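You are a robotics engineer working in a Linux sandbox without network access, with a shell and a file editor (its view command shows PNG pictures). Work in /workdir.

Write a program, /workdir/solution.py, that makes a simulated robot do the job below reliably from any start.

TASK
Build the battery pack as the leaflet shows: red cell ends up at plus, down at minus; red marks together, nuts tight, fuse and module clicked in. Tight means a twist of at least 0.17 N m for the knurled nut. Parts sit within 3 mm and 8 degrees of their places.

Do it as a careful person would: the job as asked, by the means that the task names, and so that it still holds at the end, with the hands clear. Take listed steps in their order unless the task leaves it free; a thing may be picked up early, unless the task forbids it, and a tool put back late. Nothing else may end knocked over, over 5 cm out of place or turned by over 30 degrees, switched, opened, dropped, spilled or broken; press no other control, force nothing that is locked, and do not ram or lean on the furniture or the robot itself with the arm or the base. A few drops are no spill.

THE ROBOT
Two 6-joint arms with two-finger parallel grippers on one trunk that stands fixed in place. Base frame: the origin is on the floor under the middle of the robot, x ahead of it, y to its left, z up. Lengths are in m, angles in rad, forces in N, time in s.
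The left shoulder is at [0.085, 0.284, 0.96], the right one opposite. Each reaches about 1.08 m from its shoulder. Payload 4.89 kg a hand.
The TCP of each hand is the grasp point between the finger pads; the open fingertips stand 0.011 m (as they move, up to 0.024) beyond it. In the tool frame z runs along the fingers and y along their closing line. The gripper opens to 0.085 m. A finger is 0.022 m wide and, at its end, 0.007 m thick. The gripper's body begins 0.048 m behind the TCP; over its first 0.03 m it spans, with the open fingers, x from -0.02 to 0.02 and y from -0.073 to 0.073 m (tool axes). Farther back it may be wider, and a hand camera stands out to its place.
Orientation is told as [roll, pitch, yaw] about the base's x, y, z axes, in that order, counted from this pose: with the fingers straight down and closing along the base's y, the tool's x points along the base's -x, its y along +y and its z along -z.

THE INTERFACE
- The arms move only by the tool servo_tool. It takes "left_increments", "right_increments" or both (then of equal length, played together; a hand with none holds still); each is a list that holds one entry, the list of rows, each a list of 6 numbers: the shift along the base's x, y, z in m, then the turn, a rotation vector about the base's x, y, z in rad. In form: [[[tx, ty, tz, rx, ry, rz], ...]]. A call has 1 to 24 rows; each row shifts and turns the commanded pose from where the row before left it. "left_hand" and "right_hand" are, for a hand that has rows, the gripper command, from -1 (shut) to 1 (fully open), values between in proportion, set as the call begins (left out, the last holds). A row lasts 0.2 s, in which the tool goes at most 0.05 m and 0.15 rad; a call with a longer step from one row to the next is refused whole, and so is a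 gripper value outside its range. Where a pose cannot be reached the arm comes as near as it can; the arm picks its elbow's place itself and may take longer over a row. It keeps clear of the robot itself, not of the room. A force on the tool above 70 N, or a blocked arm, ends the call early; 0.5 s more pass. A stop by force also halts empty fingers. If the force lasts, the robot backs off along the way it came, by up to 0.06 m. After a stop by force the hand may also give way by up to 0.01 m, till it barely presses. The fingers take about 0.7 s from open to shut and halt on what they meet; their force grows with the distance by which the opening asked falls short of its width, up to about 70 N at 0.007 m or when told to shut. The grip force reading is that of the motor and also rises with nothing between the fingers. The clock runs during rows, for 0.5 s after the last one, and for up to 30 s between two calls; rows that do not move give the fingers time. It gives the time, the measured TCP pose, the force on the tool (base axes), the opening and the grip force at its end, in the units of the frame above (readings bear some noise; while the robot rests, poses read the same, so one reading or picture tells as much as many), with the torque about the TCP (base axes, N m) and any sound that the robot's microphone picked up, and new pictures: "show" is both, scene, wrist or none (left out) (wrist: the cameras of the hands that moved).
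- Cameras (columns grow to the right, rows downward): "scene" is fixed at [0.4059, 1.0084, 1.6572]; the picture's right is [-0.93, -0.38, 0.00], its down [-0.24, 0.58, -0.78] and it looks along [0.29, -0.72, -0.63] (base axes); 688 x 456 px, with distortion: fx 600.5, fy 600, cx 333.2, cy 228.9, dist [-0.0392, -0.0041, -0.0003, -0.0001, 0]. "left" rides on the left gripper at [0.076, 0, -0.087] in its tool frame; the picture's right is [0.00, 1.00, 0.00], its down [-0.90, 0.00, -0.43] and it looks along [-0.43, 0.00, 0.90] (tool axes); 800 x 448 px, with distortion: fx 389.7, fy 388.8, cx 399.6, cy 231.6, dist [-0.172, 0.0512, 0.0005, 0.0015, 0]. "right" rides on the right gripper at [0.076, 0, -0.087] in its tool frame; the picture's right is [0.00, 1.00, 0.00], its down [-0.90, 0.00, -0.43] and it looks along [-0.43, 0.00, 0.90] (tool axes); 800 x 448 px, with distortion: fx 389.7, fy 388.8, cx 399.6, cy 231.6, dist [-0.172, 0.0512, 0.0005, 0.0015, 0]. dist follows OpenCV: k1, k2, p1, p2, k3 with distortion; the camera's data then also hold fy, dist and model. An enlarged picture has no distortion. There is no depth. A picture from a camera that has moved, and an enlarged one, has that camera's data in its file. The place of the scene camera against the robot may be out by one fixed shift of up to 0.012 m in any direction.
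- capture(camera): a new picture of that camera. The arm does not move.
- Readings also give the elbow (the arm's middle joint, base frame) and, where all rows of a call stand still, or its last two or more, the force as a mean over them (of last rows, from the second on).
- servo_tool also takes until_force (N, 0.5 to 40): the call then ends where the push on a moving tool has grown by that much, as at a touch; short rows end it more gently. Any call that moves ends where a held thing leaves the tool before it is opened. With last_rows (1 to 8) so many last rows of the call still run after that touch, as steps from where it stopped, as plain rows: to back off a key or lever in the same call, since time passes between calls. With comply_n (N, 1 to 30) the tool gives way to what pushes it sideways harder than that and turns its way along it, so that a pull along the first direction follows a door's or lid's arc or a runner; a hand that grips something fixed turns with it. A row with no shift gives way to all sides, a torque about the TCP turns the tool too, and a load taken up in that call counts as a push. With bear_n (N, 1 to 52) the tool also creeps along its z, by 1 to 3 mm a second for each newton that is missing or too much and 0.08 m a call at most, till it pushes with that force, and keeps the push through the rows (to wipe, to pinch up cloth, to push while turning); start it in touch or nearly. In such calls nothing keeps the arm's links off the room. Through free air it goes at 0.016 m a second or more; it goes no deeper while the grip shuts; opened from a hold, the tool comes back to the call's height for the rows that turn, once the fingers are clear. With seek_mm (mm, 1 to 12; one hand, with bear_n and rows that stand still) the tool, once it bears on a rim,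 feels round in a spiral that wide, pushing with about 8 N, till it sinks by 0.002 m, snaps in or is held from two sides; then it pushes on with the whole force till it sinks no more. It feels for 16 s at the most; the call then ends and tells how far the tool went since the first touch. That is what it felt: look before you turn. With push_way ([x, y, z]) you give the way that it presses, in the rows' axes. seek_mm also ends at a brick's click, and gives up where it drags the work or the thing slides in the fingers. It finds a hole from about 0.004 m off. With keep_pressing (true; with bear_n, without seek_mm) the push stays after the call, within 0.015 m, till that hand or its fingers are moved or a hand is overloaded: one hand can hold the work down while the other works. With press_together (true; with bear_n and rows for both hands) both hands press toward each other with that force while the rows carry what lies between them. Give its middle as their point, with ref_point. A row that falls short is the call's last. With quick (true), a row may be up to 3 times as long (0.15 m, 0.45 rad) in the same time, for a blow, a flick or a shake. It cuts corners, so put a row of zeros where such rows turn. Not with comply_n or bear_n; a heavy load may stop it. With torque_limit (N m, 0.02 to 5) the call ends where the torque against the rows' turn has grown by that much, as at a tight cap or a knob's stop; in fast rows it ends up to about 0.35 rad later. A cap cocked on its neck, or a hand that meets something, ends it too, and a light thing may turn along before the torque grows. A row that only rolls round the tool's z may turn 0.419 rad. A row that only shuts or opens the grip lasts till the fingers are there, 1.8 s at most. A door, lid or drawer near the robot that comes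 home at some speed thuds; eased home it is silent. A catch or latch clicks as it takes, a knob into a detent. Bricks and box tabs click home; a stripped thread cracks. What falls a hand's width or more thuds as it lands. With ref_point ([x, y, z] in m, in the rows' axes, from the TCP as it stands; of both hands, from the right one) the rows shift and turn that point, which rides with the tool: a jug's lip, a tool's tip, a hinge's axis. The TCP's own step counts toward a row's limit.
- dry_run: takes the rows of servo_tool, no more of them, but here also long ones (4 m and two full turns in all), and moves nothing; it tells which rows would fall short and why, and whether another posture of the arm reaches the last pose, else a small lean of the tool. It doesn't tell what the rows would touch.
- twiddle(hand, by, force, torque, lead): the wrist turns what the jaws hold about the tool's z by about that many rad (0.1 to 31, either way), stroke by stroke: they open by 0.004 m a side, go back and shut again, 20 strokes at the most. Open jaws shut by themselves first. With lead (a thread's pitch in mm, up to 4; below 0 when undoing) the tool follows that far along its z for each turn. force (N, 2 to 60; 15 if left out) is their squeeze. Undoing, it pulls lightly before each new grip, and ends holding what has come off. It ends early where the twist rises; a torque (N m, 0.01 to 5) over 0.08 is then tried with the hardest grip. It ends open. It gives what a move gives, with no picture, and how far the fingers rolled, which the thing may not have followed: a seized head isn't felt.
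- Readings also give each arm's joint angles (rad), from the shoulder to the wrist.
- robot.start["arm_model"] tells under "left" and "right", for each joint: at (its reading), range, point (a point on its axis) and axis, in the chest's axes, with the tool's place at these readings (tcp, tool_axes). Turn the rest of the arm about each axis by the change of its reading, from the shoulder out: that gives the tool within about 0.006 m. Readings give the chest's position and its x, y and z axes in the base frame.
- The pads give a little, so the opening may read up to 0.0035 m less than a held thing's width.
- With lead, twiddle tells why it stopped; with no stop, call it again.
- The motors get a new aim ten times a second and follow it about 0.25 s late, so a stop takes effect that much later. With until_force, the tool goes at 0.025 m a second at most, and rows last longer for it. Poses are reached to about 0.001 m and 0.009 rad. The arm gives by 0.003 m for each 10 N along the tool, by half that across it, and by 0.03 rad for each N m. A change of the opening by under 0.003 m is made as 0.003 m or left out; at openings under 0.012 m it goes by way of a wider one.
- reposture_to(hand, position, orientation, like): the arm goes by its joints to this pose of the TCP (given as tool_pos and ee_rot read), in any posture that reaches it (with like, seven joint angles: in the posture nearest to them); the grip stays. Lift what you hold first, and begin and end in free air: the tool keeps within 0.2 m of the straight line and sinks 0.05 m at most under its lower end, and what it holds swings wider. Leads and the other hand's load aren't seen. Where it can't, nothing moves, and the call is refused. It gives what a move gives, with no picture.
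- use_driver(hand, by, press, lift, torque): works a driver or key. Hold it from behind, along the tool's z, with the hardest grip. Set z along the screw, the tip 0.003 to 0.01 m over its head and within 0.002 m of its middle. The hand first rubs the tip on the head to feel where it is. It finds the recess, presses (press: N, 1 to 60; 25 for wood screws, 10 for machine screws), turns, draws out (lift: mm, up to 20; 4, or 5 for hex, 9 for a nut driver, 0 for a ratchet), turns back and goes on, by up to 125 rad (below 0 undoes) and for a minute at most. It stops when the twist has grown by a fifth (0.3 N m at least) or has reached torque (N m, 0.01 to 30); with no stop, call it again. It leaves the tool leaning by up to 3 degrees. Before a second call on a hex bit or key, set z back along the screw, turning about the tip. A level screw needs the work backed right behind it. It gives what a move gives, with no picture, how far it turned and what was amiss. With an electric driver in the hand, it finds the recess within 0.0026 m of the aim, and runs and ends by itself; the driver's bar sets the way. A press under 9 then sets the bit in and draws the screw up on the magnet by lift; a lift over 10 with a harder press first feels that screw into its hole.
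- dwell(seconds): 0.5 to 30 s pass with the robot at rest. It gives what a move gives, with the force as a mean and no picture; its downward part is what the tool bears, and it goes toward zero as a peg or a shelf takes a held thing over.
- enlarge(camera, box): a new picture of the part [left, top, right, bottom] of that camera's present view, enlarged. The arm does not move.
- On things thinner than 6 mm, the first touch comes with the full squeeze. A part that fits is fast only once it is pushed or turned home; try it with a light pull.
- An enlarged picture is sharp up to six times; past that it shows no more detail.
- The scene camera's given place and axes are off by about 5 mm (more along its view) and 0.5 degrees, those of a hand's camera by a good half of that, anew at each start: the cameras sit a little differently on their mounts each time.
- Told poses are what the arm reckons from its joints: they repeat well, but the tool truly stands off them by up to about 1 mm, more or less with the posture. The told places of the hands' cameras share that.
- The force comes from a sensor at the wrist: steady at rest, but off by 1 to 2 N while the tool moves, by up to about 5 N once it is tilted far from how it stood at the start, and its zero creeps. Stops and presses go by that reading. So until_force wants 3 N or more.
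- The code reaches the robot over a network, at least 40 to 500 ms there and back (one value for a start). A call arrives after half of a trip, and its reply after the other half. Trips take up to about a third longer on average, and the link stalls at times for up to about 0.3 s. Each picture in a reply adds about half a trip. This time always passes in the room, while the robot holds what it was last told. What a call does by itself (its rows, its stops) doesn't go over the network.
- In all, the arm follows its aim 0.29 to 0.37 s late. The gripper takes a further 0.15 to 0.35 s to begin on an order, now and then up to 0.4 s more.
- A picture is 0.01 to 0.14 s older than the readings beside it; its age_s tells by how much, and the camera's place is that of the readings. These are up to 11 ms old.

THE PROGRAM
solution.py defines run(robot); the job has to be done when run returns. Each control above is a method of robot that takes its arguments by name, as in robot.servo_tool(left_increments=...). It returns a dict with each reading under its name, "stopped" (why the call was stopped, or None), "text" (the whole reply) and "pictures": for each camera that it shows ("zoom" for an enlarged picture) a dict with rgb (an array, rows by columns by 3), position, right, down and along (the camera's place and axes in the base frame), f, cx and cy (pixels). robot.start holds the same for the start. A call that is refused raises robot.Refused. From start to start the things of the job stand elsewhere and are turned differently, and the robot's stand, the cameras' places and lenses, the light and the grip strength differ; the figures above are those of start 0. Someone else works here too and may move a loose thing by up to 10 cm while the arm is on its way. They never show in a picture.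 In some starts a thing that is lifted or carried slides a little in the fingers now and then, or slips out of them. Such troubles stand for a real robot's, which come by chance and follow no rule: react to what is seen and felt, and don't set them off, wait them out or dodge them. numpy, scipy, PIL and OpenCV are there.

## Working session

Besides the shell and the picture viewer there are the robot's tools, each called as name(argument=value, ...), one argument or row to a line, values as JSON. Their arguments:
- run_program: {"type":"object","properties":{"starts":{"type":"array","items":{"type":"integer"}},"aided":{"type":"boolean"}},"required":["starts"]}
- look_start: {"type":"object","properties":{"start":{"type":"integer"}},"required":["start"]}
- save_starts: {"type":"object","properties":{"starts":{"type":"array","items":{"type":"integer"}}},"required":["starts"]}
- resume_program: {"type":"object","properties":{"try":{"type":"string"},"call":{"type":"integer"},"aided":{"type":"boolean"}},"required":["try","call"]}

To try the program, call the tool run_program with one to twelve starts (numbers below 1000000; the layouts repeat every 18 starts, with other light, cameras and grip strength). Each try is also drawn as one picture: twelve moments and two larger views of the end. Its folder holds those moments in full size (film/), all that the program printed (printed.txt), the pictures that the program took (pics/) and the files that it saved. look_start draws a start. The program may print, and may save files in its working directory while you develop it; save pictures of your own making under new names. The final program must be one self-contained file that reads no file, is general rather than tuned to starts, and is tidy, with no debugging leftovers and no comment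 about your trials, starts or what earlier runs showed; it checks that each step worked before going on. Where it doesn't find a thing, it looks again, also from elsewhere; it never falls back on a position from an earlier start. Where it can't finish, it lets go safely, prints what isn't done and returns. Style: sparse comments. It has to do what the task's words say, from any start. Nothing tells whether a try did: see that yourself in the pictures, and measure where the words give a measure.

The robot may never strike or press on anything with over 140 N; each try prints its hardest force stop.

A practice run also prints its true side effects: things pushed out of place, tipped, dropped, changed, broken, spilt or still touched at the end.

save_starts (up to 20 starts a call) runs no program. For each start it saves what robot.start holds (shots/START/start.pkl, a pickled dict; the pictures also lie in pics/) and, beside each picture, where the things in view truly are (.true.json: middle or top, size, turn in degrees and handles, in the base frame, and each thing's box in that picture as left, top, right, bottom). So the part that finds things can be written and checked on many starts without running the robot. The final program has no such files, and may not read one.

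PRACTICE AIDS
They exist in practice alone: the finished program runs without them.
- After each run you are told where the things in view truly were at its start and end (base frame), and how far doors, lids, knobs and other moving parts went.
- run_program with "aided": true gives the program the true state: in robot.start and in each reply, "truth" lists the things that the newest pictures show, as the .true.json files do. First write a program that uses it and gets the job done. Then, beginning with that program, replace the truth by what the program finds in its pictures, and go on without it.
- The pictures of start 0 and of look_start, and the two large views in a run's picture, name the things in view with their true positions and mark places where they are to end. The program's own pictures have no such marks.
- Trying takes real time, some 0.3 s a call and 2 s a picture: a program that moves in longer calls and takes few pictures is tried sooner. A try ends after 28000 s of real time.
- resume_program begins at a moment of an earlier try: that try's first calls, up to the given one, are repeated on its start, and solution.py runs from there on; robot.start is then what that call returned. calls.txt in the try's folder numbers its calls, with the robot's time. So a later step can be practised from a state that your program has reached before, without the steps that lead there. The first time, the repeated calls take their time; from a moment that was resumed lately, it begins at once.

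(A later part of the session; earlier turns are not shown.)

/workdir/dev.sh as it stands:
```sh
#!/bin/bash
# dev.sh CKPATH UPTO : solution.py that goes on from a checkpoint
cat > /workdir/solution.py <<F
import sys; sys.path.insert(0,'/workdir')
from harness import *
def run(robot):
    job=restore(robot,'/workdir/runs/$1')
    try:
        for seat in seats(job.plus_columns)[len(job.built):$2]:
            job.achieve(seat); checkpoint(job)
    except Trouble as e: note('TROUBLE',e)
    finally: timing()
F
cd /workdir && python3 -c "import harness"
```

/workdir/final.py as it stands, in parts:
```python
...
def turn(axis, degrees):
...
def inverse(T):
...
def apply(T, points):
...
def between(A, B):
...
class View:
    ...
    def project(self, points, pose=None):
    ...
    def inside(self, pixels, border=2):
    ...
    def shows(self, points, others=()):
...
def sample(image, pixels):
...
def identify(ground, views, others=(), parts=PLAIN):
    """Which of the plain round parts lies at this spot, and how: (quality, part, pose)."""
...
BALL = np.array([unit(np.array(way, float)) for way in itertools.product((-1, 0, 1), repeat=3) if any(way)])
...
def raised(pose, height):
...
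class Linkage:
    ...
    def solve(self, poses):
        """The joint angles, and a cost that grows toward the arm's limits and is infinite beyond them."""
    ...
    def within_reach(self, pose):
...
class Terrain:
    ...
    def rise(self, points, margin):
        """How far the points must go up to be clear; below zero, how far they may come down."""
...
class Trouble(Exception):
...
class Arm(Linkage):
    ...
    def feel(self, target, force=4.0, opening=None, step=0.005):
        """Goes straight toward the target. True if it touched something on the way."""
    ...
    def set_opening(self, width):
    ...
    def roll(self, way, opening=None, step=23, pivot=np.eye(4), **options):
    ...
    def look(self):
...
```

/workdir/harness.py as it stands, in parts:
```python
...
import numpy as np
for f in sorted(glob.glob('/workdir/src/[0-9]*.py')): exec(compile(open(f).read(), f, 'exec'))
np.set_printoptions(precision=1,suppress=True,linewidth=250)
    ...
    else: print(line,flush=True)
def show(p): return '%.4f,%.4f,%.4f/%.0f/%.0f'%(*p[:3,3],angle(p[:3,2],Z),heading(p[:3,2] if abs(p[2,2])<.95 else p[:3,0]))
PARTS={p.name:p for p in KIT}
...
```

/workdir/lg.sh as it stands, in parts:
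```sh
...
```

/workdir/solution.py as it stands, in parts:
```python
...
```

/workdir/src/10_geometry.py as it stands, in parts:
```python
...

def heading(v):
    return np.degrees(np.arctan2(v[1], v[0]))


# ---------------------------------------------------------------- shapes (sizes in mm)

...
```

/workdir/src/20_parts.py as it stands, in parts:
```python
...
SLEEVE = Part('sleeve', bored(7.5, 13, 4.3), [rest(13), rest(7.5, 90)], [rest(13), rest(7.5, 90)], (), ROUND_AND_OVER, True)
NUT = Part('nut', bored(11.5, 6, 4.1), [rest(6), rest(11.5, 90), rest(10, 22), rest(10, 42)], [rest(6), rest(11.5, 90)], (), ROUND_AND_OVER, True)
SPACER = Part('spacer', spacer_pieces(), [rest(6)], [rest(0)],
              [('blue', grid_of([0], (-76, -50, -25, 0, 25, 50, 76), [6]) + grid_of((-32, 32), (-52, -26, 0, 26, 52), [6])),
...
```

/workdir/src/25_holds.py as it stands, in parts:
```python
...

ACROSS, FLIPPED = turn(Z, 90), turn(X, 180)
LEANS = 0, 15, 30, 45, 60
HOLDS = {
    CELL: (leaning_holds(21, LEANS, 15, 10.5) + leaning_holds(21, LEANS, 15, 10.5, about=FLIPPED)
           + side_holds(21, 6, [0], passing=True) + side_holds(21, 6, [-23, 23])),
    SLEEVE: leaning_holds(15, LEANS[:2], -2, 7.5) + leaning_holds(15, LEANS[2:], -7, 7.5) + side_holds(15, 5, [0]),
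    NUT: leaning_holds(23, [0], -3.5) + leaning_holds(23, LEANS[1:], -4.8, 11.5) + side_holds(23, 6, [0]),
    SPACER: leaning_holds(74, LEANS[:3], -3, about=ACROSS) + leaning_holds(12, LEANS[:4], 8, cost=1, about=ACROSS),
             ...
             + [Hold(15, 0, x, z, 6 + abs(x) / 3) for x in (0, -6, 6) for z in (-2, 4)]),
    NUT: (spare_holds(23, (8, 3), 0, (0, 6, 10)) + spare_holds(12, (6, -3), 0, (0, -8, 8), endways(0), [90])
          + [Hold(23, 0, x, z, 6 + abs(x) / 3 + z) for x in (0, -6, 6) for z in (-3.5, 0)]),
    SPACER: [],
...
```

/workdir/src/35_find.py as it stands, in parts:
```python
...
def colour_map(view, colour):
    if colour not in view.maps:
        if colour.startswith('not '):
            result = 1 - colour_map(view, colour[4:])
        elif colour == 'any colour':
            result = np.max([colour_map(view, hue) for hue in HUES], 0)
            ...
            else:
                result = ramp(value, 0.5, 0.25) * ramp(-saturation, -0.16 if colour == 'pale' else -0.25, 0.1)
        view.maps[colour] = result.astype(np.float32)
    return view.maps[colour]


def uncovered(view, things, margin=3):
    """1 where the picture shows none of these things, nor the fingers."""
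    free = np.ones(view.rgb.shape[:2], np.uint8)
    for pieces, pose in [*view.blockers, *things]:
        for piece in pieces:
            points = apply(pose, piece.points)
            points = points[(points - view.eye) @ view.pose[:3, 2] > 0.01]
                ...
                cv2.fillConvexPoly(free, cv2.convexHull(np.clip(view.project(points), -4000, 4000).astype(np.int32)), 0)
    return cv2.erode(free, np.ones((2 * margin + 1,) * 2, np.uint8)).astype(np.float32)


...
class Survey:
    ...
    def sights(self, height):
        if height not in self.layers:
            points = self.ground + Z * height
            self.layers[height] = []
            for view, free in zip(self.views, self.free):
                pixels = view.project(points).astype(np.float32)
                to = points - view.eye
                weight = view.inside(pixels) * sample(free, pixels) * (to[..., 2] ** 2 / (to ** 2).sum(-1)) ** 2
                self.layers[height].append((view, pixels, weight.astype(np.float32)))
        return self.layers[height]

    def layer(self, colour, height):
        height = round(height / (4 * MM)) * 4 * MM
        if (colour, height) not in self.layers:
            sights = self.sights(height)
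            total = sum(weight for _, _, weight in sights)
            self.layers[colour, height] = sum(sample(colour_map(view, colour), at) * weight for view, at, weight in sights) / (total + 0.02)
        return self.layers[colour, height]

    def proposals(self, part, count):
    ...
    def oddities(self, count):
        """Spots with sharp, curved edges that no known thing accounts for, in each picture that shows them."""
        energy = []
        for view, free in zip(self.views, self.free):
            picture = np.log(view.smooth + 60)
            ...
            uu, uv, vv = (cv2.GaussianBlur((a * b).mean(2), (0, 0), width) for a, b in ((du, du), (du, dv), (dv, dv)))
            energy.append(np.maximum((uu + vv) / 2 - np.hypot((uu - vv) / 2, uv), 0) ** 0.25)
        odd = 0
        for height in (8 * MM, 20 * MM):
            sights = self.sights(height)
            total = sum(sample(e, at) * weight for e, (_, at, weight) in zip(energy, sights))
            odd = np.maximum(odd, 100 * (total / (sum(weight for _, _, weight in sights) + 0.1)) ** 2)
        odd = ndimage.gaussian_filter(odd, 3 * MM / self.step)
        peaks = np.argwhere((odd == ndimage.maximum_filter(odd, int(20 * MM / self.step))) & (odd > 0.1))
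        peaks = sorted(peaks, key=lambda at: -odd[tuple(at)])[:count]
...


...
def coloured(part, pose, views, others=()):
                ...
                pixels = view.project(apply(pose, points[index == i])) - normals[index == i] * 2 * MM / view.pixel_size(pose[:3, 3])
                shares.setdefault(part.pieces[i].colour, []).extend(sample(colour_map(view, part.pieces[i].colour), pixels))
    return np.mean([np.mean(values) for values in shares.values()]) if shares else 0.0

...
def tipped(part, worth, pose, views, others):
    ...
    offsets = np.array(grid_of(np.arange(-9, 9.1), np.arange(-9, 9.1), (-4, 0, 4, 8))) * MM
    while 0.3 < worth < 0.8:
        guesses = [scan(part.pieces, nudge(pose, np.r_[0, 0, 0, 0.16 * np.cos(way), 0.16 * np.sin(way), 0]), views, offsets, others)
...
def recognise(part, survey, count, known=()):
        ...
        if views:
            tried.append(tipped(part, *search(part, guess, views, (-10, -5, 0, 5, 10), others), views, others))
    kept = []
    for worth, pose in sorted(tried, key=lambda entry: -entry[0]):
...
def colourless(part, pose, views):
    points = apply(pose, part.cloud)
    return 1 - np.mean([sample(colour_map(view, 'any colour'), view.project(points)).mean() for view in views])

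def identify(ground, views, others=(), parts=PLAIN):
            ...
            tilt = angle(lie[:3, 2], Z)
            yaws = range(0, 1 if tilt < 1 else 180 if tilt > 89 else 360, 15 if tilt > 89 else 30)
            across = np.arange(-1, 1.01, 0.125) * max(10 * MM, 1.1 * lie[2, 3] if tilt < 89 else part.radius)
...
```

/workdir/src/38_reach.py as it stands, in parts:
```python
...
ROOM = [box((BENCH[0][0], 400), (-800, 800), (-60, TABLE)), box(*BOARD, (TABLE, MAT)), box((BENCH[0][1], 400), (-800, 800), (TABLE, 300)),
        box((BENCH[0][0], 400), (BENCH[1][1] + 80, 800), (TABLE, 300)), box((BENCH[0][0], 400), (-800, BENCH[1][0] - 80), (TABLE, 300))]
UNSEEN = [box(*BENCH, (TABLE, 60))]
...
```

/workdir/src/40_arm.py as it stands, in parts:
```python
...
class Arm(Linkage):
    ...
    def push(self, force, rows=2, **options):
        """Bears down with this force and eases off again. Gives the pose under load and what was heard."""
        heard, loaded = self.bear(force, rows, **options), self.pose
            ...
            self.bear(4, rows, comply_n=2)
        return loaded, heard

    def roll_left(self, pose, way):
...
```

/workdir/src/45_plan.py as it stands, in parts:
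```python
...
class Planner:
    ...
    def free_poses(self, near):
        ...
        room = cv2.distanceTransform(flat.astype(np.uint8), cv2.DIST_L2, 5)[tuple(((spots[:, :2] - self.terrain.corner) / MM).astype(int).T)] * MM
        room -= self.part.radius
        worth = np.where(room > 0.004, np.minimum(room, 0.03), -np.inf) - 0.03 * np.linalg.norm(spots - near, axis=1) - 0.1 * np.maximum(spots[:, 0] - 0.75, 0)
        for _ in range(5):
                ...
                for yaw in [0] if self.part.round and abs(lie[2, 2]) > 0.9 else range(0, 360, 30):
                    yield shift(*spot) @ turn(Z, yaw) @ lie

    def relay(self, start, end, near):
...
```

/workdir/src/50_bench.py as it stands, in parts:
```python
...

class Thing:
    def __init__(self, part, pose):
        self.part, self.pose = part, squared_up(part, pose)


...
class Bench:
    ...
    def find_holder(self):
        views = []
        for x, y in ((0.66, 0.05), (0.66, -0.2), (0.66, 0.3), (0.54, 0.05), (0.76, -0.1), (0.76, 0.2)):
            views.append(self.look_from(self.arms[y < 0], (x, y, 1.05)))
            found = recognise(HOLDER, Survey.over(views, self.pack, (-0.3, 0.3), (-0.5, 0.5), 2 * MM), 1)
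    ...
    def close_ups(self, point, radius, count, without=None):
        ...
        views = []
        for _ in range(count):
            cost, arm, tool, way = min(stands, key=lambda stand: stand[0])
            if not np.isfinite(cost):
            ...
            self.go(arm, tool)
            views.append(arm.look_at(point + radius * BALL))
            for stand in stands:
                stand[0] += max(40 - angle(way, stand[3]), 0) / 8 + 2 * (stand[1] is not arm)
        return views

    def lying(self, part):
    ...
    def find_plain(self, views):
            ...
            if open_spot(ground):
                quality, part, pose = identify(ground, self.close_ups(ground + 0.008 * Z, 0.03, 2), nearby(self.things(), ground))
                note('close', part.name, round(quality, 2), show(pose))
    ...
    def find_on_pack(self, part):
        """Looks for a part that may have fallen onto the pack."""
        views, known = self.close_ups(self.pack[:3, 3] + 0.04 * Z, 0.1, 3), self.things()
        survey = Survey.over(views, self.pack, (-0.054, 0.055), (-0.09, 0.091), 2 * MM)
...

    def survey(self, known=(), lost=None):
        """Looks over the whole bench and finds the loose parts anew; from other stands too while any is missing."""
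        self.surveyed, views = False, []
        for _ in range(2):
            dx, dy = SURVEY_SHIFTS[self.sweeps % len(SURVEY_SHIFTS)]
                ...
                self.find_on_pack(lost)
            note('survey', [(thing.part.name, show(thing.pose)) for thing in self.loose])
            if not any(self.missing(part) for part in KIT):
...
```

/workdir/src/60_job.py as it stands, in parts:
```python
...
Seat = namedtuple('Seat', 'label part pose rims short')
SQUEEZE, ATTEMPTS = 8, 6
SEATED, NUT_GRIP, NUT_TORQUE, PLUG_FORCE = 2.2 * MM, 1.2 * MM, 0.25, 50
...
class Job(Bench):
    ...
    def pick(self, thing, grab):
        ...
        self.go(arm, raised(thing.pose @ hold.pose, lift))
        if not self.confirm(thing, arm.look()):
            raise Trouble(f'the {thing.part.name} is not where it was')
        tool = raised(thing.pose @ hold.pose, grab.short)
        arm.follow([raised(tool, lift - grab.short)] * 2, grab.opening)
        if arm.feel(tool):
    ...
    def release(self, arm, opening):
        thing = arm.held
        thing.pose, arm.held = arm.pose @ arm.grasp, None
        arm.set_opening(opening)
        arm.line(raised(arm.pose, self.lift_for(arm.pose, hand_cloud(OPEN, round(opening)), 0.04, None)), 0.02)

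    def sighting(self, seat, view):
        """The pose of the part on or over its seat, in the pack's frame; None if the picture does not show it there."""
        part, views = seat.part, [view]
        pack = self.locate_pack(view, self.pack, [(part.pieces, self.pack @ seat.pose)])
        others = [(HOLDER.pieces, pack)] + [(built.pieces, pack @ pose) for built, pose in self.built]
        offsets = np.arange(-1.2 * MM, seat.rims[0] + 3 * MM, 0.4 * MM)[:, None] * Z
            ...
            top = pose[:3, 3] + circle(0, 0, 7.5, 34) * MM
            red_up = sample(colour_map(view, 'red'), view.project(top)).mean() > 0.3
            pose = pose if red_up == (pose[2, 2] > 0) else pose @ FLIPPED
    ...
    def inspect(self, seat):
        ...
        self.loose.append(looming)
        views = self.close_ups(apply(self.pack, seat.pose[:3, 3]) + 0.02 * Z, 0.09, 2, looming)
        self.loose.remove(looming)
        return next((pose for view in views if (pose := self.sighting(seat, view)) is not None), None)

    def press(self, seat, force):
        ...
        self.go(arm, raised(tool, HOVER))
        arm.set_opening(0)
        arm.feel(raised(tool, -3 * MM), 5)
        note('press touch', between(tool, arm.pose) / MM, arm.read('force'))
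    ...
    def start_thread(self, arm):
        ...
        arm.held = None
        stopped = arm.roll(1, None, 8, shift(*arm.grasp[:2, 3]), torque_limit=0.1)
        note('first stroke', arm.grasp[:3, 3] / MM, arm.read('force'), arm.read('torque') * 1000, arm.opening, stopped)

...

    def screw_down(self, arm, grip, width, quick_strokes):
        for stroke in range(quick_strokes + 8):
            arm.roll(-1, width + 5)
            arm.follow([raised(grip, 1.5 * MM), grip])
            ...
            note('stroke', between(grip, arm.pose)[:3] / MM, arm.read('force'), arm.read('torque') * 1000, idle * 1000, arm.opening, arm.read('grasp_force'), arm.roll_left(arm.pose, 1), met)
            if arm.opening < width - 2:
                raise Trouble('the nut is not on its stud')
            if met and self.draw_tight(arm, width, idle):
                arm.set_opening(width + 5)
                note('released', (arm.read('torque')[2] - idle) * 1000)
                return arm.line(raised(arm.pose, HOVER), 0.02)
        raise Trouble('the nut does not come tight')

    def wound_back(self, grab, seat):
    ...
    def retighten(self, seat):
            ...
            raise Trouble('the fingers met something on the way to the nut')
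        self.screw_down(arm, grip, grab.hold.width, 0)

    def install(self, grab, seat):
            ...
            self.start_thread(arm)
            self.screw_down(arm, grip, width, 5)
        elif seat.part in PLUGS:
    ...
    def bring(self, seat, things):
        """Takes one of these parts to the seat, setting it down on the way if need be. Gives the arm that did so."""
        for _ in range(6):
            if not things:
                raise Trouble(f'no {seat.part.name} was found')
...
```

```bash
cd /workdir && cp -r src src_bak_024 && python3 - <<'E'
import re
def sub(f,a,b,n=1):
    p='/workdir/src/'+f; t=open(p).read(); assert t.count(a)>=1,(f,a); assert n!=1 or t.count(a)==1,(f,a,t.count(a)); open(p,'w').write(t.replace(a,b))
# ---- memory
sub('35_find.py','''        if colour.startswith('not '):
            result = 1 - colour_map(view, colour[4:])
        elif colour == 'any colour':''','''        if colour == 'any colour':''')
sub('35_find.py','''                result = ramp(value, 0.5, 0.25) * ramp(-saturation, -0.16 if colour == 'pale' else -0.25, 0.1)
        view.maps[colour] = result.astype(np.float32)
    return view.maps[colour]
''','''                result = ramp(value, 0.5, 0.25) * ramp(-saturation, -0.16 if colour == 'pale' else -0.25, 0.1)
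            result = np.rint(255 * result).astype(np.uint8)
        view.maps[colour] = result
    return view.maps[colour]


def colour_at(view, colour, pixels):
    if colour.startswith('not '):
        return 1 - colour_at(view, colour[4:], pixels)
    return sample(colour_map(view, colour), pixels) / 255
''')
sub('35_find.py',"    return cv2.erode(free, np.ones((2 * margin + 1,) * 2, np.uint8)).astype(np.float32)","    return cv2.erode(free, np.ones((2 * margin + 1,) * 2, np.uint8))")
sub('35_find.py','''        if height not in self.layers:
            points = self.ground + Z * height
            self.layers[height] = []
            for view, free in zip(self.views, self.free):
                pixels = view.project(points).astype(np.float32)
                to = points - view.eye
                weight = view.inside(pixels) * sample(free, pixels) * (to[..., 2] ** 2 / (to ** 2).sum(-1)) ** 2
                self.layers[height].append((view, pixels, weight.astype(np.float32)))
        return self.layers[height]

    def layer(self, colour, height):
        height = round(height / (4 * MM)) * 4 * MM
        if (colour, height) not in self.layers:
            sights = self.sights(height)
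            total = sum(weight for _, _, weight in sights)
            self.layers[colour, height] = sum(sample(colour_map(view, colour), at) * weight for view, at, weight in sights) / (total + 0.02)
        return self.layers[colour, height]
''','''        """For each picture the spots that it shows at this height, their pixels and their weights."""
        if height not in self.layers:
            points = self.ground + Z * height
            self.layers[height] = []
            for view, free in zip(self.views, self.free):
                pixels = view.project(points).astype(np.float32)
                shown = view.inside(pixels) & (sample(free, pixels) > 0)
                to = points[shown] - view.eye
                self.layers[height].append((view, shown, pixels[shown], ((to[:, 2] ** 2 / (to ** 2).sum(1)) ** 2).astype(np.float32)))
        return self.layers[height]

    def blend(self, height, read, least_weight):
        total, weights = np.zeros((2, *self.ground.shape[:2]), np.float32)
        for view, shown, pixels, weight in self.sights(height):
            if len(pixels):
                total[shown] += read(view, pixels) * weight
                weights[shown] += weight
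        return total / (weights + least_weight)

    def layer(self, colour, height):
        height = round(height / (4 * MM)) * 4 * MM
        if (colour, height) not in self.layers:
            self.layers[colour, height] = self.blend(height, lambda view, pixels: colour_at(view, colour, pixels), 0.02)
        return self.layers[colour, height]
''')
sub('35_find.py',"        energy = []\n","        energy = {}\n")
sub('35_find.py','''            energy.append(np.maximum((uu + vv) / 2 - np.hypot((uu - vv) / 2, uv), 0) ** 0.25)
        odd = 0
        for height in (8 * MM, 20 * MM):
            sights = self.sights(height)
            total = sum(sample(e, at) * weight for e, (_, at, weight) in zip(energy, sights))
            odd = np.maximum(odd, 100 * (total / (sum(weight for _, _, weight in sights) + 0.1)) ** 2)
        odd = ndimage.gaussian_filter(odd, 3 * MM / self.step)
''','''            energy[view] = np.maximum((uu + vv) / 2 - np.hypot((uu - vv) / 2, uv), 0) ** 0.25
        odd = np.max([self.blend(height * MM, lambda view, pixels: sample(energy[view], pixels), 0.1) for height in (8, 20)], 0)
        odd = ndimage.gaussian_filter(100 * odd ** 2, 3 * MM / self.step)
''')
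sub('35_find.py',"extend(sample(colour_map(view, part.pieces[i].colour), pixels))","extend(colour_at(view, part.pieces[i].colour, pixels))")
sub('35_find.py',"sample(colour_map(view, 'any colour'), view.project(points)).mean()","colour_at(view, 'any colour', view.project(points)).mean()")
sub('60_job.py',"sample(colour_map(view, 'red'), view.project(top)).mean()","colour_at(view, 'red', view.project(top)).mean()")
# ---- phantoms
sub('35_find.py','''            tried.append(tipped(part, *search(part, guess, views, (-10, -5, 0, 5, 10), others), views, others))
''','''            worth, pose = tipped(part, *search(part, guess, views, (-10, -5, 0, 5, 10), others), views, others)
            if max(view.shows(apply(pose, part.cloud[::5]), others).mean() for view in views) > 0.5:
                tried.append((worth, pose))
''')
# ---- walls
sub('38_reach.py',"box((BENCH[0][0], 400), (BENCH[1][1] + 80, 800), (TABLE, 300)), box((BENCH[0][0], 400), (-800, BENCH[1][0] - 80), (TABLE, 300))]",
 "box((BENCH[0][0], 400), (640, 800), (TABLE, 300)), box((BENCH[0][0], 400), (-800, -700), (TABLE, 300))]")
sub('40_arm.py','''        return loaded, heard
''','''        return min(loaded, self.pose, key=lambda pose: pose[2, 3]), heard
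''')
sub('40_arm.py',"Gives the pose under load and what was heard.","Gives the lowest pose and what was heard.")
E
grep -n "colour_map" src/*.py harness.py | cut -c1-140
cat > t37.py <<'E'
from t34 import *
import resource
_t=harness.tipped
def t(part,worth,pose,views,others):
    r=_t(part,worth,pose,views,others)
    if r[0]>worth: print('  ',part.name,round(worth,2),show(pose),'->',round(r[0],2),show(r[1]))
    return r
harness.tipped=t
for s in sys.argv[1:]:
    if s.isdigit():
        views,pack,truth=pickle.load(open(f'data/s{s}.pkl','rb')); job=Bench.__new__(Bench); job.pack=pack; job.arms=[]; job.loose=[]; job.built=[]
    else: job,views=first_survey(s)
    t0=time.time(); job.find_coloured(views); print(s,[p.name for p in KIT if p.probes and job.missing(p)],[(t.part.name,show(t.pose)) for t in job.loose if t.part is CELL and abs(t.pose[2,2])<.9],round(time.time()-t0),resource.getrusage(0).ru_maxrss//1024,flush=True)
E
python3 t37.py 024_start30 024_start31 024_start34 024_start32 0 17 &  python3 t37.py 2 3 5 6 8 12 13 16; wait
```

```text
src/35_find.py:13:def colour_map(view, colour):
src/35_find.py:16:            result = np.max([colour_map(view, hue) for hue in HUES], 0)
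src/35_find.py:18:            result = cv2.morphologyEx(np.maximum(colour_map(view, 'green'), colour_map(view, 'red')), cv2.MORPH_CLOSE, np.
src/35_find.py:36:    return sample(colour_map(view, colour), pixels) / 255
   guard 0.43 0.8924,-0.3270,0.7607/90/175 -> 0.49 0.8977,-0.3274,0.7574/85/175
024_start30 [] [] 22 374
   guard 0.36 0.8955,-0.4288,0.7608/90/176 -> 0.49 0.8906,-0.4287,0.7573/83/175
   guard 0.34 0.9019,-0.2952,0.7509/90/-180 -> 0.42 0.8928,-0.2961,0.7513/80/-180
2 [] [] 23 366
024_start31 [] [] 22 388
   guard 0.32 0.9466,-0.2288,0.7608/90/178 -> 0.39 0.9459,-0.2281,0.7648/84/177
3 [] [] 22 381
   module 0.37 0.5894,-0.0722,0.7468/90/13 -> 0.45 0.5961,-0.0815,0.7466/85/14
5 [] [] 22 381
   guard 0.48 0.9928,-0.0958,0.7554/90/180 -> 0.55 0.9914,-0.0947,0.7636/83/-179
   fuse 0.7 0.8783,0.3580,0.7548/90/49 -> 0.77 0.8779,0.3582,0.7576/99/48
024_start34 [] [('cell', '0.7592,0.4940,0.7494/90/91')] 24 396
   guard 0.32 0.9677,-0.2447,0.7622/90/86 -> 0.39 0.9610,-0.2436,0.7702/90/87
6 [] [('cell', '0.6590,0.4854,0.7507/90/90')] 24 394
   guard 0.42 0.9994,-0.2277,0.7556/90/175 -> 0.51 0.9990,-0.2280,0.7560/85/175
024_start32 [] [] 24 408
   guard 0.39 0.9515,-0.2779,0.7499/90/180 -> 0.47 0.9422,-0.2767,0.7502/81/180
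0 [] [] 18 408
   guard 0.49 0.8935,-0.1971,0.7564/90/179 -> 0.55 0.8916,-0.1960,0.7647/83/179
8 [] [] 23 394
   guard 0.43 0.9001,-0.2431,0.7565/90/-175 -> 0.69 0.8873,-0.2441,0.7561/61/-175
17 [] [] 17 408
   guard 0.4 0.8988,-0.3250,0.7521/91/-178 -> 0.5 0.8953,-0.3254,0.7608/83/179
12 [] [] 18 397
13 [] [] 18 397
   guard 0.4 1.0011,-0.2252,0.7519/90/180 -> 0.46 0.9924,-0.2243,0.7517/81/179
16 [] [('cell', '0.7598,0.4956,0.7526/90/91')] 17 420
```

```bash
cd /workdir && python3 - <<'E'
def sub(f,a,b,n=1):
    p='/workdir/src/'+f; t=open(p).read(); assert t.count(a)>=1,(f,a); assert n!=1 or t.count(a)==1,(f,a,t.count(a)); open(p,'w').write(t.replace(a,b))
sub('35_find.py','while 0.3 < worth < 0.8:','while 0.3 < worth < 0.65:')
# ---- the nut has an upper and a lower face
sub('20_parts.py',"[rest(6), rest(11.5, 90)], (), ROUND_AND_OVER, True)\nSPACER","[rest(6), rest(11.5, 90), rest(6, 180)], (), ROUND, True)\nSPACER")
sub('25_holds.py','''ACROSS, FLIPPED = turn(Z, 90), turn(X, 180)
''','''def either_end(holds):
    mirrored = [copy.copy(hold) for hold in holds]
    for hold in mirrored:
        hold.pose = FLIPPED @ hold.pose
    return holds + mirrored


ACROSS, FLIPPED = turn(Z, 90), turn(X, 180)
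''')
sub('25_holds.py','''    CELL: (leaning_holds(21, LEANS, 15, 10.5) + leaning_holds(21, LEANS, 15, 10.5, about=FLIPPED)
           + side_holds(21, 6, [0], passing=True) + side_holds(21, 6, [-23, 23])),''','''    CELL: either_end(leaning_holds(21, LEANS, 15, 10.5)) + side_holds(21, 6, [0], passing=True) + side_holds(21, 6, [-23, 23]),''')
sub('25_holds.py',"NUT: leaning_holds(23, [0], -3.5) + leaning_holds(23, LEANS[1:], -4.8, 11.5) + side","NUT: either_end(leaning_holds(23, [0], -3.5) + leaning_holds(23, LEANS[1:], -4.8, 11.5)) + side")
sub('25_holds.py','''    NUT: (spare_holds(23, (8, 3), 0, (0, 6, 10)) + spare_holds(12, (6, -3), 0, (0, -8, 8), endways(0), [90])
          + [Hold(23, 0, x, z, 6 + abs(x) / 3 + z) for x in (0, -6, 6) for z in (-3.5, 0)]),''','''    NUT: (spare_holds(23, (8, 3), 0, (0, -6, 6, -10, 10)) + spare_holds(12, (6, -3), 0, (0, -8, 8), endways(0), [90])
          + either_end([Hold(23, 0, x, z, 6 + abs(x) / 3 + z) for x in (0, -6, 6) for z in (-3.5, 0)])),''')
sub('60_job.py','''    def screw_down(self, arm, grip, width, quick_strokes):
        for stroke in range(quick_strokes + 8):
''','''    def screw_down(self, arm, grip, hold, quick_strokes):
        """Turns the nut till it is tight. One that never bites and comes off at a light pull lies on its wrong face."""
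        width = hold.width
        for stroke in range(STROKES):
''')
sub('60_job.py','''            if arm.opening < width - 2:
                raise Trouble('the nut is not on its stud')
''','''            if arm.opening < width - 2:
                self.visited = False
                raise Trouble('the nut is not on its stud')
''')
sub('60_job.py','''        raise Trouble('the nut does not come tight')
''','''        nut = Thing(NUT, raised(arm.pose @ inverse(hold.pose), -NUT_GRIP) @ FLIPPED)
        self.close_on(arm, nut, hold)
        if arm.feel(raised(arm.pose, 0.025), 5, step=0.002):
            arm.held = None
            raise Trouble('the nut does not come tight')
        self.loose.append(nut)
        self.visited = False
        raise Trouble('the nut does not bite and is to be turned over')
''')
sub('60_job.py',"self.screw_down(arm, grip, grab.hold.width, 0)","self.screw_down(arm, grip, grab.hold, 0)")
sub('60_job.py',"self.screw_down(arm, grip, width, 5)","self.screw_down(arm, grip, grab.hold, 5)")
sub('60_job.py',"SQUEEZE, ATTEMPTS = 8, 6","SQUEEZE, STROKES, ATTEMPTS = 8, 9, 10")
sub('60_job.py',"        for _ in range(6):\n            if not things","        for _ in range(8):\n            if not things")
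E
grep -n "def close_on" -A9 src/60_job.py
```

```text
61:    def close_on(self, arm, thing, hold):
62-        arm.set_opening(hold.width - SQUEEZE)
63-        note('closed', arm.opening, arm.read('grasp_force'), arm.read('force'))
64-        if not hold.width - 4.5 < arm.opening < hold.width + 2:
65-            raise Trouble(f'the fingers missed the {thing.part.name}')
66-        arm.held, arm.hold, arm.grasp = thing, hold, inverse(arm.pose) @ thing.pose
67-        arm.grasp = shift(y=(inverse(hold.pose) - arm.grasp)[1, 3]) @ arm.grasp
68-
69-    def pick(self, thing, grab):
70-        arm, hold = grab.arm, grab.hold
```

```bash
cd /workdir && python3 - <<'E'
def sub(f,a,b,n=1):
    p='/workdir/src/'+f; t=open(p).read(); assert t.count(a)>=1,(f,a); assert n!=1 or t.count(a)==1,(f,a,t.count(a)); open(p,'w').write(t.replace(a,b))
sub('25_holds.py','''def either_end(holds):
    mirrored = [copy.copy(hold) for hold in holds]
    for hold in mirrored:
        hold.pose = FLIPPED @ hold.pose
    return holds + mirrored
''','''def mirrored(hold):
    other = copy.copy(hold)
    other.pose = FLIPPED @ hold.pose
    return other


def either_end(holds):
    return holds + [mirrored(hold) for hold in holds]
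''')
sub('60_job.py',"        self.close_on(arm, nut, hold)\n","        self.close_on(arm, nut, mirrored(hold))\n")
sub('60_job.py',"        self.loose.append(nut)\n        self.visited = False\n","        self.loose.append(nut)\n")
sub('60_job.py','''        arm.set_opening(0)
        if arm.feel(start):''','''        if not self.confirm(thing, arm.look()):
            raise Trouble(f'the {thing.part.name} is not where it was')
        arm.set_opening(0)
        if arm.feel(start):''')
sub('60_job.py','''        stopped = arm.roll(1, None, 8, shift(*arm.grasp[:2, 3]), torque_limit=0.1)
        note('first stroke', arm.grasp[:3, 3] / MM, arm.read('force'), arm.read('torque') * 1000, arm.opening, stopped)''','''        arm.roll(1, None, 8, shift(*arm.grasp[:2, 3]), torque_limit=0.1)
        note('first stroke', arm.grasp[:3, 3] / MM, arm.read('force'), arm.read('torque') * 1000, arm.opening)''')
sub('10_geometry.py','''

def heading(v):
    return np.degrees(np.arctan2(v[1], v[0]))
''','')
sub('50_bench.py','''    def survey(self, known=(), lost=None):
        """Looks over the whole bench and finds the loose parts anew; from other stands too while any is missing."""
        self.surveyed, views = False, []
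''','''    def keep_faces(self, nuts):
        """A nut's two faces look alike, so those found anew keep the face they were known to lie on."""
        for earlier in nuts:
            nut = min(self.lying(NUT), key=lambda nut: distance(nut.pose, earlier.pose), default=earlier)
            if distance(nut.pose, earlier.pose) < 0.12 and angle(nut.pose[:3, 2], earlier.pose[:3, 2]) > 135:
                nut.pose = nut.pose @ FLIPPED

    def survey(self, known=(), lost=None):
        """Looks over the whole bench and finds the loose parts anew; from other stands too while any is missing."""
        self.surveyed, views, nuts = False, [], self.lying(NUT)
''')
sub('50_bench.py','''            note('survey',''','''            self.keep_faces(nuts)
            note('survey',''')
# lazy close-ups
sub('50_bench.py','''        views = []
        for _ in range(count):
            cost, arm, tool, way = min(stands, key=lambda stand: stand[0])''','''        for _ in range(count):
            cost, arm, tool, way = min(stands, key=lambda stand: stand[0])''')
sub('50_bench.py','''            views.append(arm.look_at(point + radius * BALL))
            for stand in stands:
                stand[0] += max(40 - angle(way, stand[3]), 0) / 8 + 2 * (stand[1] is not arm)
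        return views
''','''            yield arm.look_at(point + radius * BALL)
            for stand in stands:
                stand[0] += max(40 - angle(way, stand[3]), 0) / 8 + 2 * (stand[1] is not arm)
''')
sub('50_bench.py',"identify(ground, self.close_ups(ground + 0.008 * Z, 0.03, 2), nearby","identify(ground, list(self.close_ups(ground + 0.008 * Z, 0.03, 2)), nearby")
sub('50_bench.py',"views, known = self.close_ups(self.pack[:3, 3] + 0.04 * Z, 0.1, 3), self.things()","views, known = list(self.close_ups(self.pack[:3, 3] + 0.04 * Z, 0.1, 3)), self.things()")
sub('60_job.py','''        views = self.close_ups(apply(self.pack, seat.pose[:3, 3]) + 0.02 * Z, 0.09, 2, looming)
        self.loose.remove(looming)
        return next((pose for view in views if (pose := self.sighting(seat, view)) is not None), None)
''','''        views = self.close_ups(apply(self.pack, seat.pose[:3, 3]) + 0.02 * Z, 0.09, 4, looming)
        try:
            return next((pose for view in views if (pose := self.sighting(seat, view)) is not None), None)
        finally:
            self.loose.remove(looming)
''')
E
sed -i 's/^def show(p)/def heading(v): return np.degrees(np.arctan2(v[1],v[0]))\ndef show(p)/' harness.py
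python3 build.py; cat t25.py
```

```text
undefined: set()
never used: {'row'}
unused in proposals {'row'}
1995 lines; longest 159
from lab import *
rng=np.random.default_rng(1)
job=restore(None,'runs/021_start16/ck513.pkl')
names=sys.argv[1].split(','); N=int(sys.argv[2])
full=seats(job.plus_columns)
for H in ((.88,.07),(.78,-.13)):
  job.pack=shift(*H,.778)
  for name in names:
    part=PARTS[name]; k=[i for i,s in enumerate(full) if s.part is part][-1]; seat=full[k]
    job.built=[(s.part,s.pose) for s in full[:k]]; job.loose=[]; base=job.terrain(); bad=[]; n=0; relays=0; shoves=0; t=time.time(); worst=0
    while n<N:
        lie=part.rests[rng.integers(min(len(part.rests),2))] if name!='guard' else part.rests[1]
        pose=job.pack@shift(rng.uniform(-.12,.06),rng.uniform(-.15,.15),MAT*MM)@turn(Z,rng.uniform(0,360))@lie
        if base.rise(apply(pose,part.cloud),TIGHT)>1*MM: continue
        n+=1; th=Thing(part,pose); job.loose=[th]; t1=time.time()
        c=job.choose(seat,[th])
        if c: relays+=c[0].goal is not None
        else:
            sh=Planner(part,job.arms,job.pack,job.terrain(th)).shove(th.pose)
            if sh: th.pose=shift(*between(sh.start,sh.end)[:3])@th.pose
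            if sh and job.choose(seat,[th]): shoves+=1
            else: bad.append((show(inverse(job.pack)@pose),bool(sh)))
        worst=max(worst,time.time()-t1)
    print(H,name,'fail',len(bad),'relay',relays,'shove',shoves,'of',N,round(time.time()-t),'s worst',round(worst,1),bad[:5],flush=True)
```

```bash
cd /workdir && cat > t38.py <<'E'
from lab import *
rng=np.random.default_rng(2)
for run,built in (('024_start30',14),('024_start34',14),('024_start34',15),('023_start35',15)):
    job=last_ck(run,built); seat=seats(job.plus_columns)[built]
    job.loose=[t for t in job.loose if t.part is not NUT]; job.surveyed=True
    for lie in (rest(6,180),rest(11.5,90),rest(11.5,-90)):
        pl=Planner(NUT,job.arms,job.pack,job.terrain()); spot=next(pl.free_poses(job.pack[:3,3]))[:3,3].copy(); spot[2]=job.pack[2,3]+MAT*MM
        th=Thing(NUT,shift(*spot)@turn(Z,rng.uniform(0,360))@lie); job.loose.append(th); t=time.time(); out=[show(th.pose)]
        for _ in range(5):
            c=job.choose(seat,[th])
            if not c: out.append('NONE'); break
            leg=c[0]; out.append(f'{leg.grabs[0].arm.name} {leg.grabs[0].hold.lean} {leg.cost:.1f}')
            if leg.goal is None: break
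            th.pose=leg.goal@leg.grabs[-1].twin; out.append(show(th.pose))
        print(run,seat.label,out,round(time.time()-t)); job.loose.remove(th)
E
python3 t38.py
```

```text
024_start30 nut at y 68 ['0.6902,-0.1292,0.7553/180/0', 'right 45 18.8', '0.6501,-0.3391,0.7608/90/-30', 'right 45 9.6', '0.6501,-0.3391,0.7553/0/-15', 'right 0 0.3'] 6
024_start30 nut at y 68 ['0.6902,-0.1292,0.7608/90/107', 'right 45 18.9', '0.6501,-0.3391,0.7608/90/90', 'right 45 9.6', '0.6501,-0.3391,0.7553/0/-15', 'right 0 0.3'] 6
024_start30 nut at y 68 ['0.6902,-0.1292,0.7608/90/113', 'right 45 18.9', '0.6501,-0.3391,0.7608/90/90', 'right 45 9.6', '0.6501,-0.3391,0.7553/0/-15', 'right 0 0.3'] 6
024_start34 nut at y 68 ['0.7492,-0.0407,0.7552/180/0', 'right 45 19.0', '0.7492,-0.0407,0.7607/90/120', 'left 45 9.7', '0.7390,0.1693,0.7552/0/-105', 'left 0 0.3'] 5
024_start34 nut at y 68 ['0.7492,-0.0407,0.7607/90/-144', 'right 45 9.7', '0.7492,-0.0407,0.7552/0/105', 'left 0 0.4'] 2
024_start34 nut at y 68 ['0.7492,-0.0407,0.7607/90/82', 'left 60 10.2', '0.7390,0.1693,0.7552/0/-45', 'left 0 0.3'] 2
024_start34 nut at y -68 ['0.7492,-0.0407,0.7552/180/0', 'right 45 20.4', '0.7492,-0.0407,0.7607/90/120', 'left 45 11.0', '0.7390,0.1693,0.7552/0/-105', 'left 0 1.7'] 5
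024_start34 nut at y -68 ['0.7492,-0.0407,0.7607/90/20', 'right 45 20.3', '0.7390,0.1693,0.7607/90/60', 'left 45 11.0', '0.7390,0.1693,0.7552/0/-15', 'left 0 1.7'] 6
024_start34 nut at y -68 ['0.7492,-0.0407,0.7607/90/-81', 'right 45 11.0', '0.7390,0.1693,0.7552/0/45', 'left 0 1.7'] 4
023_start35 nut at y -68 ['0.6891,-0.1792,0.7553/180/0', 'right 45 18.8', '0.6489,-0.3892,0.7608/90/150', 'right 45 9.5', '0.6489,-0.3892,0.7553/0/105', 'right 0 0.2'] 6
023_start35 nut at y -68 ['0.6891,-0.1792,0.7608/90/-158', 'right 45 9.5', '0.6489,-0.3892,0.7553/0/105', 'right 0 0.2'] 3
023_start35 nut at y -68 ['0.6891,-0.1792,0.7608/90/-126', 'right 45 9.5', '0.6489,-0.3892,0.7553/0/105', 'right 0 0.2'] 2
```

```bash
cd /workdir && python3 - <<'E'
def sub(f,a,b,n=1):
    p='/workdir/src/'+f; t=open(p).read(); assert t.count(a)>=1,(f,a); assert n!=1 or t.count(a)==1,(f,a,t.count(a)); open(p,'w').write(t.replace(a,b))
sub('35_find.py',"yaws = range(0, 1 if tilt < 1 else 180 if tilt > 89 else 360, 15 if tilt > 89 else 30)","yaws = [0] if tilt < 1 else range(90, 270, 15) if tilt > 89 else range(0, 360, 30)")
E
cat >> harness.py <<'E'

_follow=Arm.follow
def follow(self,poses,opening=None):
    try: _follow(self,poses,opening)
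    except Trouble as e:
        note('FOLLOW',len(poses),between(self.pose,poses[-1])/MM,self.joints*100,self.solve(poses[-1])[0]*100,self.read('force'),odd_text(self.link.reading)); raise
Arm.follow=follow
E
ls runs/024_start30/ck*; grep CHECKPOINT runs/024_start30/notes.txt | tail -3; ./dev.sh 024_start30/ck435.pkl 18; cat solution.py; (python3 tsurvey.py 0 3 5 6 & python3 tsurvey.py 8 12 16 17; wait)
```

```text
runs/024_start30/ck123.pkl
runs/024_start30/ck142.pkl
runs/024_start30/ck160.pkl
runs/024_start30/ck194.pkl
runs/024_start30/ck228.pkl
runs/024_start30/ck246.pkl
runs/024_start30/ck30.pkl
runs/024_start30/ck308.pkl
runs/024_start30/ck328.pkl
runs/024_start30/ck346.pkl
runs/024_start30/ck371.pkl
runs/024_start30/ck394.pkl
runs/024_start30/ck418.pkl
runs/024_start30/ck435.pkl
runs/024_start30/ck87.pkl
[394 916s] CHECKPOINT guard at x 40
[418 964s] CHECKPOINT guard at x -40
[435 1001s] CHECKPOINT contact plate
import sys; sys.path.insert(0,'/workdir')
from harness import *
def run(robot):
    job=restore(robot,'/workdir/runs/024_start30/ck435.pkl')
    try:
        for seat in seats(job.plus_columns)[len(job.built):18]:
            job.achieve(seat); checkpoint(job)
    except Trouble as e: note('TROUBLE',e)
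    finally: timing()
0 missing ['nut'] worst {'plate': 0.95, 'spacer': 0.83, 'guard': 0.76, 'cell': 0.74, 'fuse': 0.91, 'module': 0.87} off [] tilts [('spacer', 3)] 17+10s
8 missing ['sleeve'] worst {'plate': 0.91, 'spacer': 0.75, 'guard': 0.7, 'cell': 0.59, 'fuse': 0.88, 'module': 0.73} off [] tilts [] 19+11s
12 missing [] worst {'plate': 0.91, 'spacer': 0.67, 'guard': 0.72, 'cell': 0.73, 'fuse': 0.9, 'module': 0.9} off [] tilts [] 16+5s
3 missing ['nut'] worst {'plate': 0.96, 'spacer': 0.85, 'guard': 0.77, 'cell': 0.72, 'fuse': 0.77, 'module': 0.93} off [] tilts [] 16+9s
5 missing ['nut'] worst {'plate': 0.92, 'spacer': 0.82, 'guard': 0.73, 'cell': 0.72, 'fuse': 0.81, 'module': 0.89} off [] tilts [('nut', 4)] 16+7s
16 missing ['nut'] worst {'plate': 0.97, 'spacer': 0.78, 'guard': 0.79, 'cell': 0.74, 'fuse': 0.71, 'module': 0.82} off [] tilts [] 16+9s
6 missing ['nut'] worst {'plate': 0.93, 'spacer': 0.74, 'guard': 0.74, 'cell': 0.75, 'fuse': 0.87, 'module': 0.85} off [] tilts [] 13+7s
17 missing ['nut'] worst {'plate': 0.95, 'spacer': 0.86, 'guard': 0.72, 'cell': 0.78, 'fuse': 0.91, 'module': 0.83} off [] tilts [('spacer', 4)] 13+6s
```

resume_program(
  try="024_start30",
  call=435,
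)

```text
start 30: the program ran to its end; ended at 1167 s after 54 calls; force stops 0; side effects: pack nut1 is still touched; picture: runs/025_start30/film.png
truly, at the start (base frame, m): battery cell middle [0.609, 0.301, 0.785], turned 136.0 degrees; battery cell middle [0.65, 0.235, 0.785], turned -90.0 degrees; battery cell middle [0.608, 0.215, 0.785], turned 135.0 degrees; battery cell middle [0.612, 0.095, 0.785], turned -133.0 degrees; battery cell middle [0.675, 0.3, 0.785], turned -68.0 degrees; battery cell middle [0.71, 0.235, 0.785], turned -65.0 degrees; battery cell middle [0.748, 0.18, 0.785], turned 103.0 degrees; battery cell middle [0.749, 0.131, 0.785], turned 71.0 degrees; nylon sleeve middle [0.627, 0.003, 0.763], turned 155.0 degrees; side guard middle [0.861, -0.195, 0.788], turned -90.0 degrees; nylon sleeve middle [0.835, 0.261, 0.763], turned 30.0 degrees; side guard middle [0.861, -0.325, 0.788], turned -90.0 degrees; cell spacer middle [0.785, -0.26, 0.768], turned -90.0 degrees; contact plate middle [0.668, -0.26, 0.768], turned -90.0 degrees; knurled nut middle [0.834, 0.3, 0.756], turned 118.0 degrees; knurled nut middle [0.733, 0.378, 0.746], turned -106.0 degrees
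truly, at the end (base frame, m): battery cell middle [0.759, -0.069, 0.789], turned 14.0 degrees; battery cell middle [0.803, -0.068, 0.789], turned -2.0 degrees; side guard middle [0.741, -0.03, 0.789], turned -90.0 degrees; nylon sleeve middle [0.781, -0.097, 0.791], turned 29.0 degrees; cell spacer middle [0.78, -0.029, 0.814], turned -90.0 degrees; contact plate middle [0.78, -0.03, 0.834], turned -90.0 degrees; knurled nut middle [0.834, 0.3, 0.756], turned 118.0 degrees; knurled nut middle [0.78, 0.039, 0.879], turned 8.0 degrees; balance module middle [0.622, -0.15, 0.756], turned -112.0 degrees; cell holder middle [0.781, -0.029, 0.793], turned -90.0 degrees; battery project board middle [0.795, -0.03, 0.753], turned -90.0 degrees; wing project board middle [0.787, -0.05, 0.624], turned -90.0 degrees; wing rib middle [0.724, 0.205, 0.643], turned -90.0 degrees; top strip middle [0.615, -0.05, 0.637], turned 0.0 degrees; battery leaflet middle [1.12, -0.01, 0.873], turned -88.0 degrees; quad project board middle [0.787, -0.05, 0.508], turned -90.0 degrees
While putting in the nut at y 68: the nut does not bite and is to be turned over.
While putting in the nut at y 68: a pose is out of the left arm's reach.
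While putting in the nut at y 68: a pose is out of the left arm's reach.
While putting in the nut at y 68: a pose is out of the left arm's reach.
While putting in the nut at y 68: a pose is out of the left arm's reach.
While putting in the nut at y 68: a pose is out of the left arm's reach.
While putting in the nut at y 68: a pose is out of the left arm's reach.
While putting in the nut at y 68: a pose is out of the left arm's reach.
While putting in the nut at y 68: a pose is out of the left arm's reach.
While putting in the nut at y 68: a pose is out of the left arm's reach.
```

```bash
cd /workdir && cat > t39.py <<'E'
from lab import *
for run in ('024_start30','024_start34','023_start35'):
  for built,part in ((0,CELL),(10,SPACER),(11,GUARD),(13,PLATE)):
    job=last_ck(run,built or 1); th=job.lying(part)[0]
    pl=Planner(part,job.arms,job.pack,job.terrain(th)); ps=list(pl.free_poses(job.pack[:3,3]))
    print(run,part.name,len(ps),{tuple(((p-job.pack)[:2,3]/MM).round().astype(int).tolist()) for p in ps},sum(bool(pl.grabs(p)) for p in ps[::3]))
E
python3 t39.py; ./lg.sh 025_start30 470 490 | tail -12
```

```text
024_start30 cell 70 {(130, 0), (120, 90), (70, 160), (130, -70), (100, 230)} 22
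024_start30 spacer 12 {(100, 190)} 4
024_start30 guard 48 {(130, -10), (120, 260), (120, 120), (90, 190)} 14
024_start30 plate 12 {(100, 190)} 4
024_start34 cell 70 {(130, 0), (120, 90), (70, 160), (70, 240), (-90, -100)} 20
024_start34 spacer 24 {(110, 250), (100, 180)} 6
024_start34 guard 60 {(130, -10), (130, 70), (100, 170), (100, 310), (110, 240)} 6
024_start34 plate 12 {(100, 180)} 4
023_start35 cell 70 {(70, 280), (130, 0), (120, 90), (120, 160), (70, 210)} 24
023_start35 spacer 24 {(100, 190), (100, 260)} 8
023_start35 guard 48 {(130, -10), (120, 120), (90, 190), (100, 260)} 14
023_start35 plate 12 {(100, 190)} 4
[488 1165s] TROUBLE putting in the nut at y 68 the nut does not bite and is to be turned over
[489 1167s] TROUBLE putting in the nut at y 68 a pose is out of the left arm's reach
[489 1167s] TROUBLE putting in the nut at y 68 a pose is out of the left arm's reach
[489 1167s] TROUBLE putting in the nut at y 68 a pose is out of the left arm's reach
[489 1167s] TROUBLE putting in the nut at y 68 a pose is out of the left arm's reach
[489 1167s] TROUBLE putting in the nut at y 68 a pose is out of the left arm's reach
[489 1167s] TROUBLE putting in the nut at y 68 a pose is out of the left arm's reach
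[489 1167s] TROUBLE putting in the nut at y 68 a pose is out of the left arm's reach
[489 1167s] TROUBLE putting in the nut at y 68 a pose is out of the left arm's reach
[489 1167s] TROUBLE putting in the nut at y 68 a pose is out of the left arm's reach
[489 1167s] TROUBLE Gave up putting in the nut at y 68.
[489 1167s] REAL {'servo_tool': [51, 310, 166], 'capture': [3, 2, 0]} cpu 7
```

```bash
cd /workdir && python3 - <<'E'
def sub(f,a,b,n=1):
    p='/workdir/src/'+f; t=open(p).read(); assert t.count(a)>=1,(f,a); assert n!=1 or t.count(a)==1,(f,a,t.count(a)); open(p,'w').write(t.replace(a,b))
sub('45_plan.py',"        room -= self.part.radius\n","        room -= min(self.part.radius, 0.06)\n")
sub('45_plan.py',"""                    yield shift(*spot) @ turn(Z, yaw) @ lie
""","""                    pose = shift(*spot) @ turn(Z, yaw) @ lie
                    if self.terrain.rise(apply(pose, self.part.corners), ROOMY) < 2 * MM:
                        yield pose
""".replace('corners','cloud'))
sub('60_job.py','''        thing = arm.held
        planner = Planner(thing.part, [arm], self.pack, self.terrain())
        poses = list(planner.free_poses(arm.pose[:3, 3]))
        ways = [(grab.cost, pose @ grab.twin @ inverse(arm.grasp)) for pose in poses for grab in planner.grabs(pose, [arm.hold]).values()]
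        upright = shift(*(poses[0] @ inverse(arm.grasp))[:3, 3] - arm.pose[:3, 3]) @ arm.pose
        tool = min(ways, key=lambda way: way[0])[1] if ways else arm.within_reach(upright)
        self.go(arm, raised(tool, self.lift_for(tool, arm.cloud(), HOVER, None)))
        arm.feel(raised(tool, -0.03))
        self.release(arm, arm.hold.width + 14)
''','''        planner, ways = Planner(arm.held.part, [arm], self.pack, self.terrain()), []
        for pose in planner.free_poses(arm.pose[:3, 3]):
            ways += [(grab.cost, pose @ grab.twin @ inverse(arm.grasp)) for grab in planner.grabs(pose, [arm.hold]).values()]
            ways.append((RELAY_COST, shift(*(pose - arm.pose @ arm.grasp)[:3, 3]) @ arm.pose))
        if not ways:
            raise Trouble(f'there is no room for the {arm.held.part.name}')
        _, tool = min(ways, key=lambda way: way[0] + arm.solve(raised(way[1], HOVER))[1])
        self.go(arm, raised(tool, self.lift_for(tool, arm.cloud(), HOVER, None)))
        arm.feel(raised(tool, -0.03))
        self.release(arm, arm.hold.width + 14)
''')
sub('60_job.py','''        nut = Thing(NUT, raised(arm.pose @ inverse(hold.pose), -NUT_GRIP) @ FLIPPED)
        self.close_on(arm, nut, mirrored(hold))
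''','''        hold = mirrored(hold)
        nut = Thing(NUT, raised(arm.pose @ inverse(hold.pose), -NUT_GRIP))
        self.close_on(arm, nut, hold)
''')
sub('50_bench.py','''class Thing:
    def __init__(self, part, pose):
        self.part, self.pose = part, squared_up(part, pose)
''','''class Thing:
    def __init__(self, part, pose):
        self.part, self.pose = part, pose
''')
E
grep -n "Thing(\|squared_up\|\.corners" src/*.py | cut -c1-170
```

```text
src/20_parts.py:35:        self.corners = self.cloud[ConvexHull(self.cloud).vertices]
src/45_plan.py:14:def squared_up(part, pose):
src/50_bench.py:128:                self.loose += [Thing(part, pose) for _, pose in recognise(part, survey, self.missing(part), self.things())]
src/50_bench.py:143:                    self.loose.append(Thing(part, pose))
src/50_bench.py:151:                    self.loose.append(Thing(part, pose))
src/50_bench.py:166:            self.loose.append(Thing(part, pose))
src/60_job.py:190:        looming = Thing(seat.part, raised(self.pack @ seat.pose, seat.rims[0]))
src/60_job.py:252:        nut = Thing(NUT, raised(arm.pose @ inverse(hold.pose), -NUT_GRIP))
src/60_job.py:412:            strays = [] if pose is None else [Thing(seat.part, self.pack @ pose)]
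```

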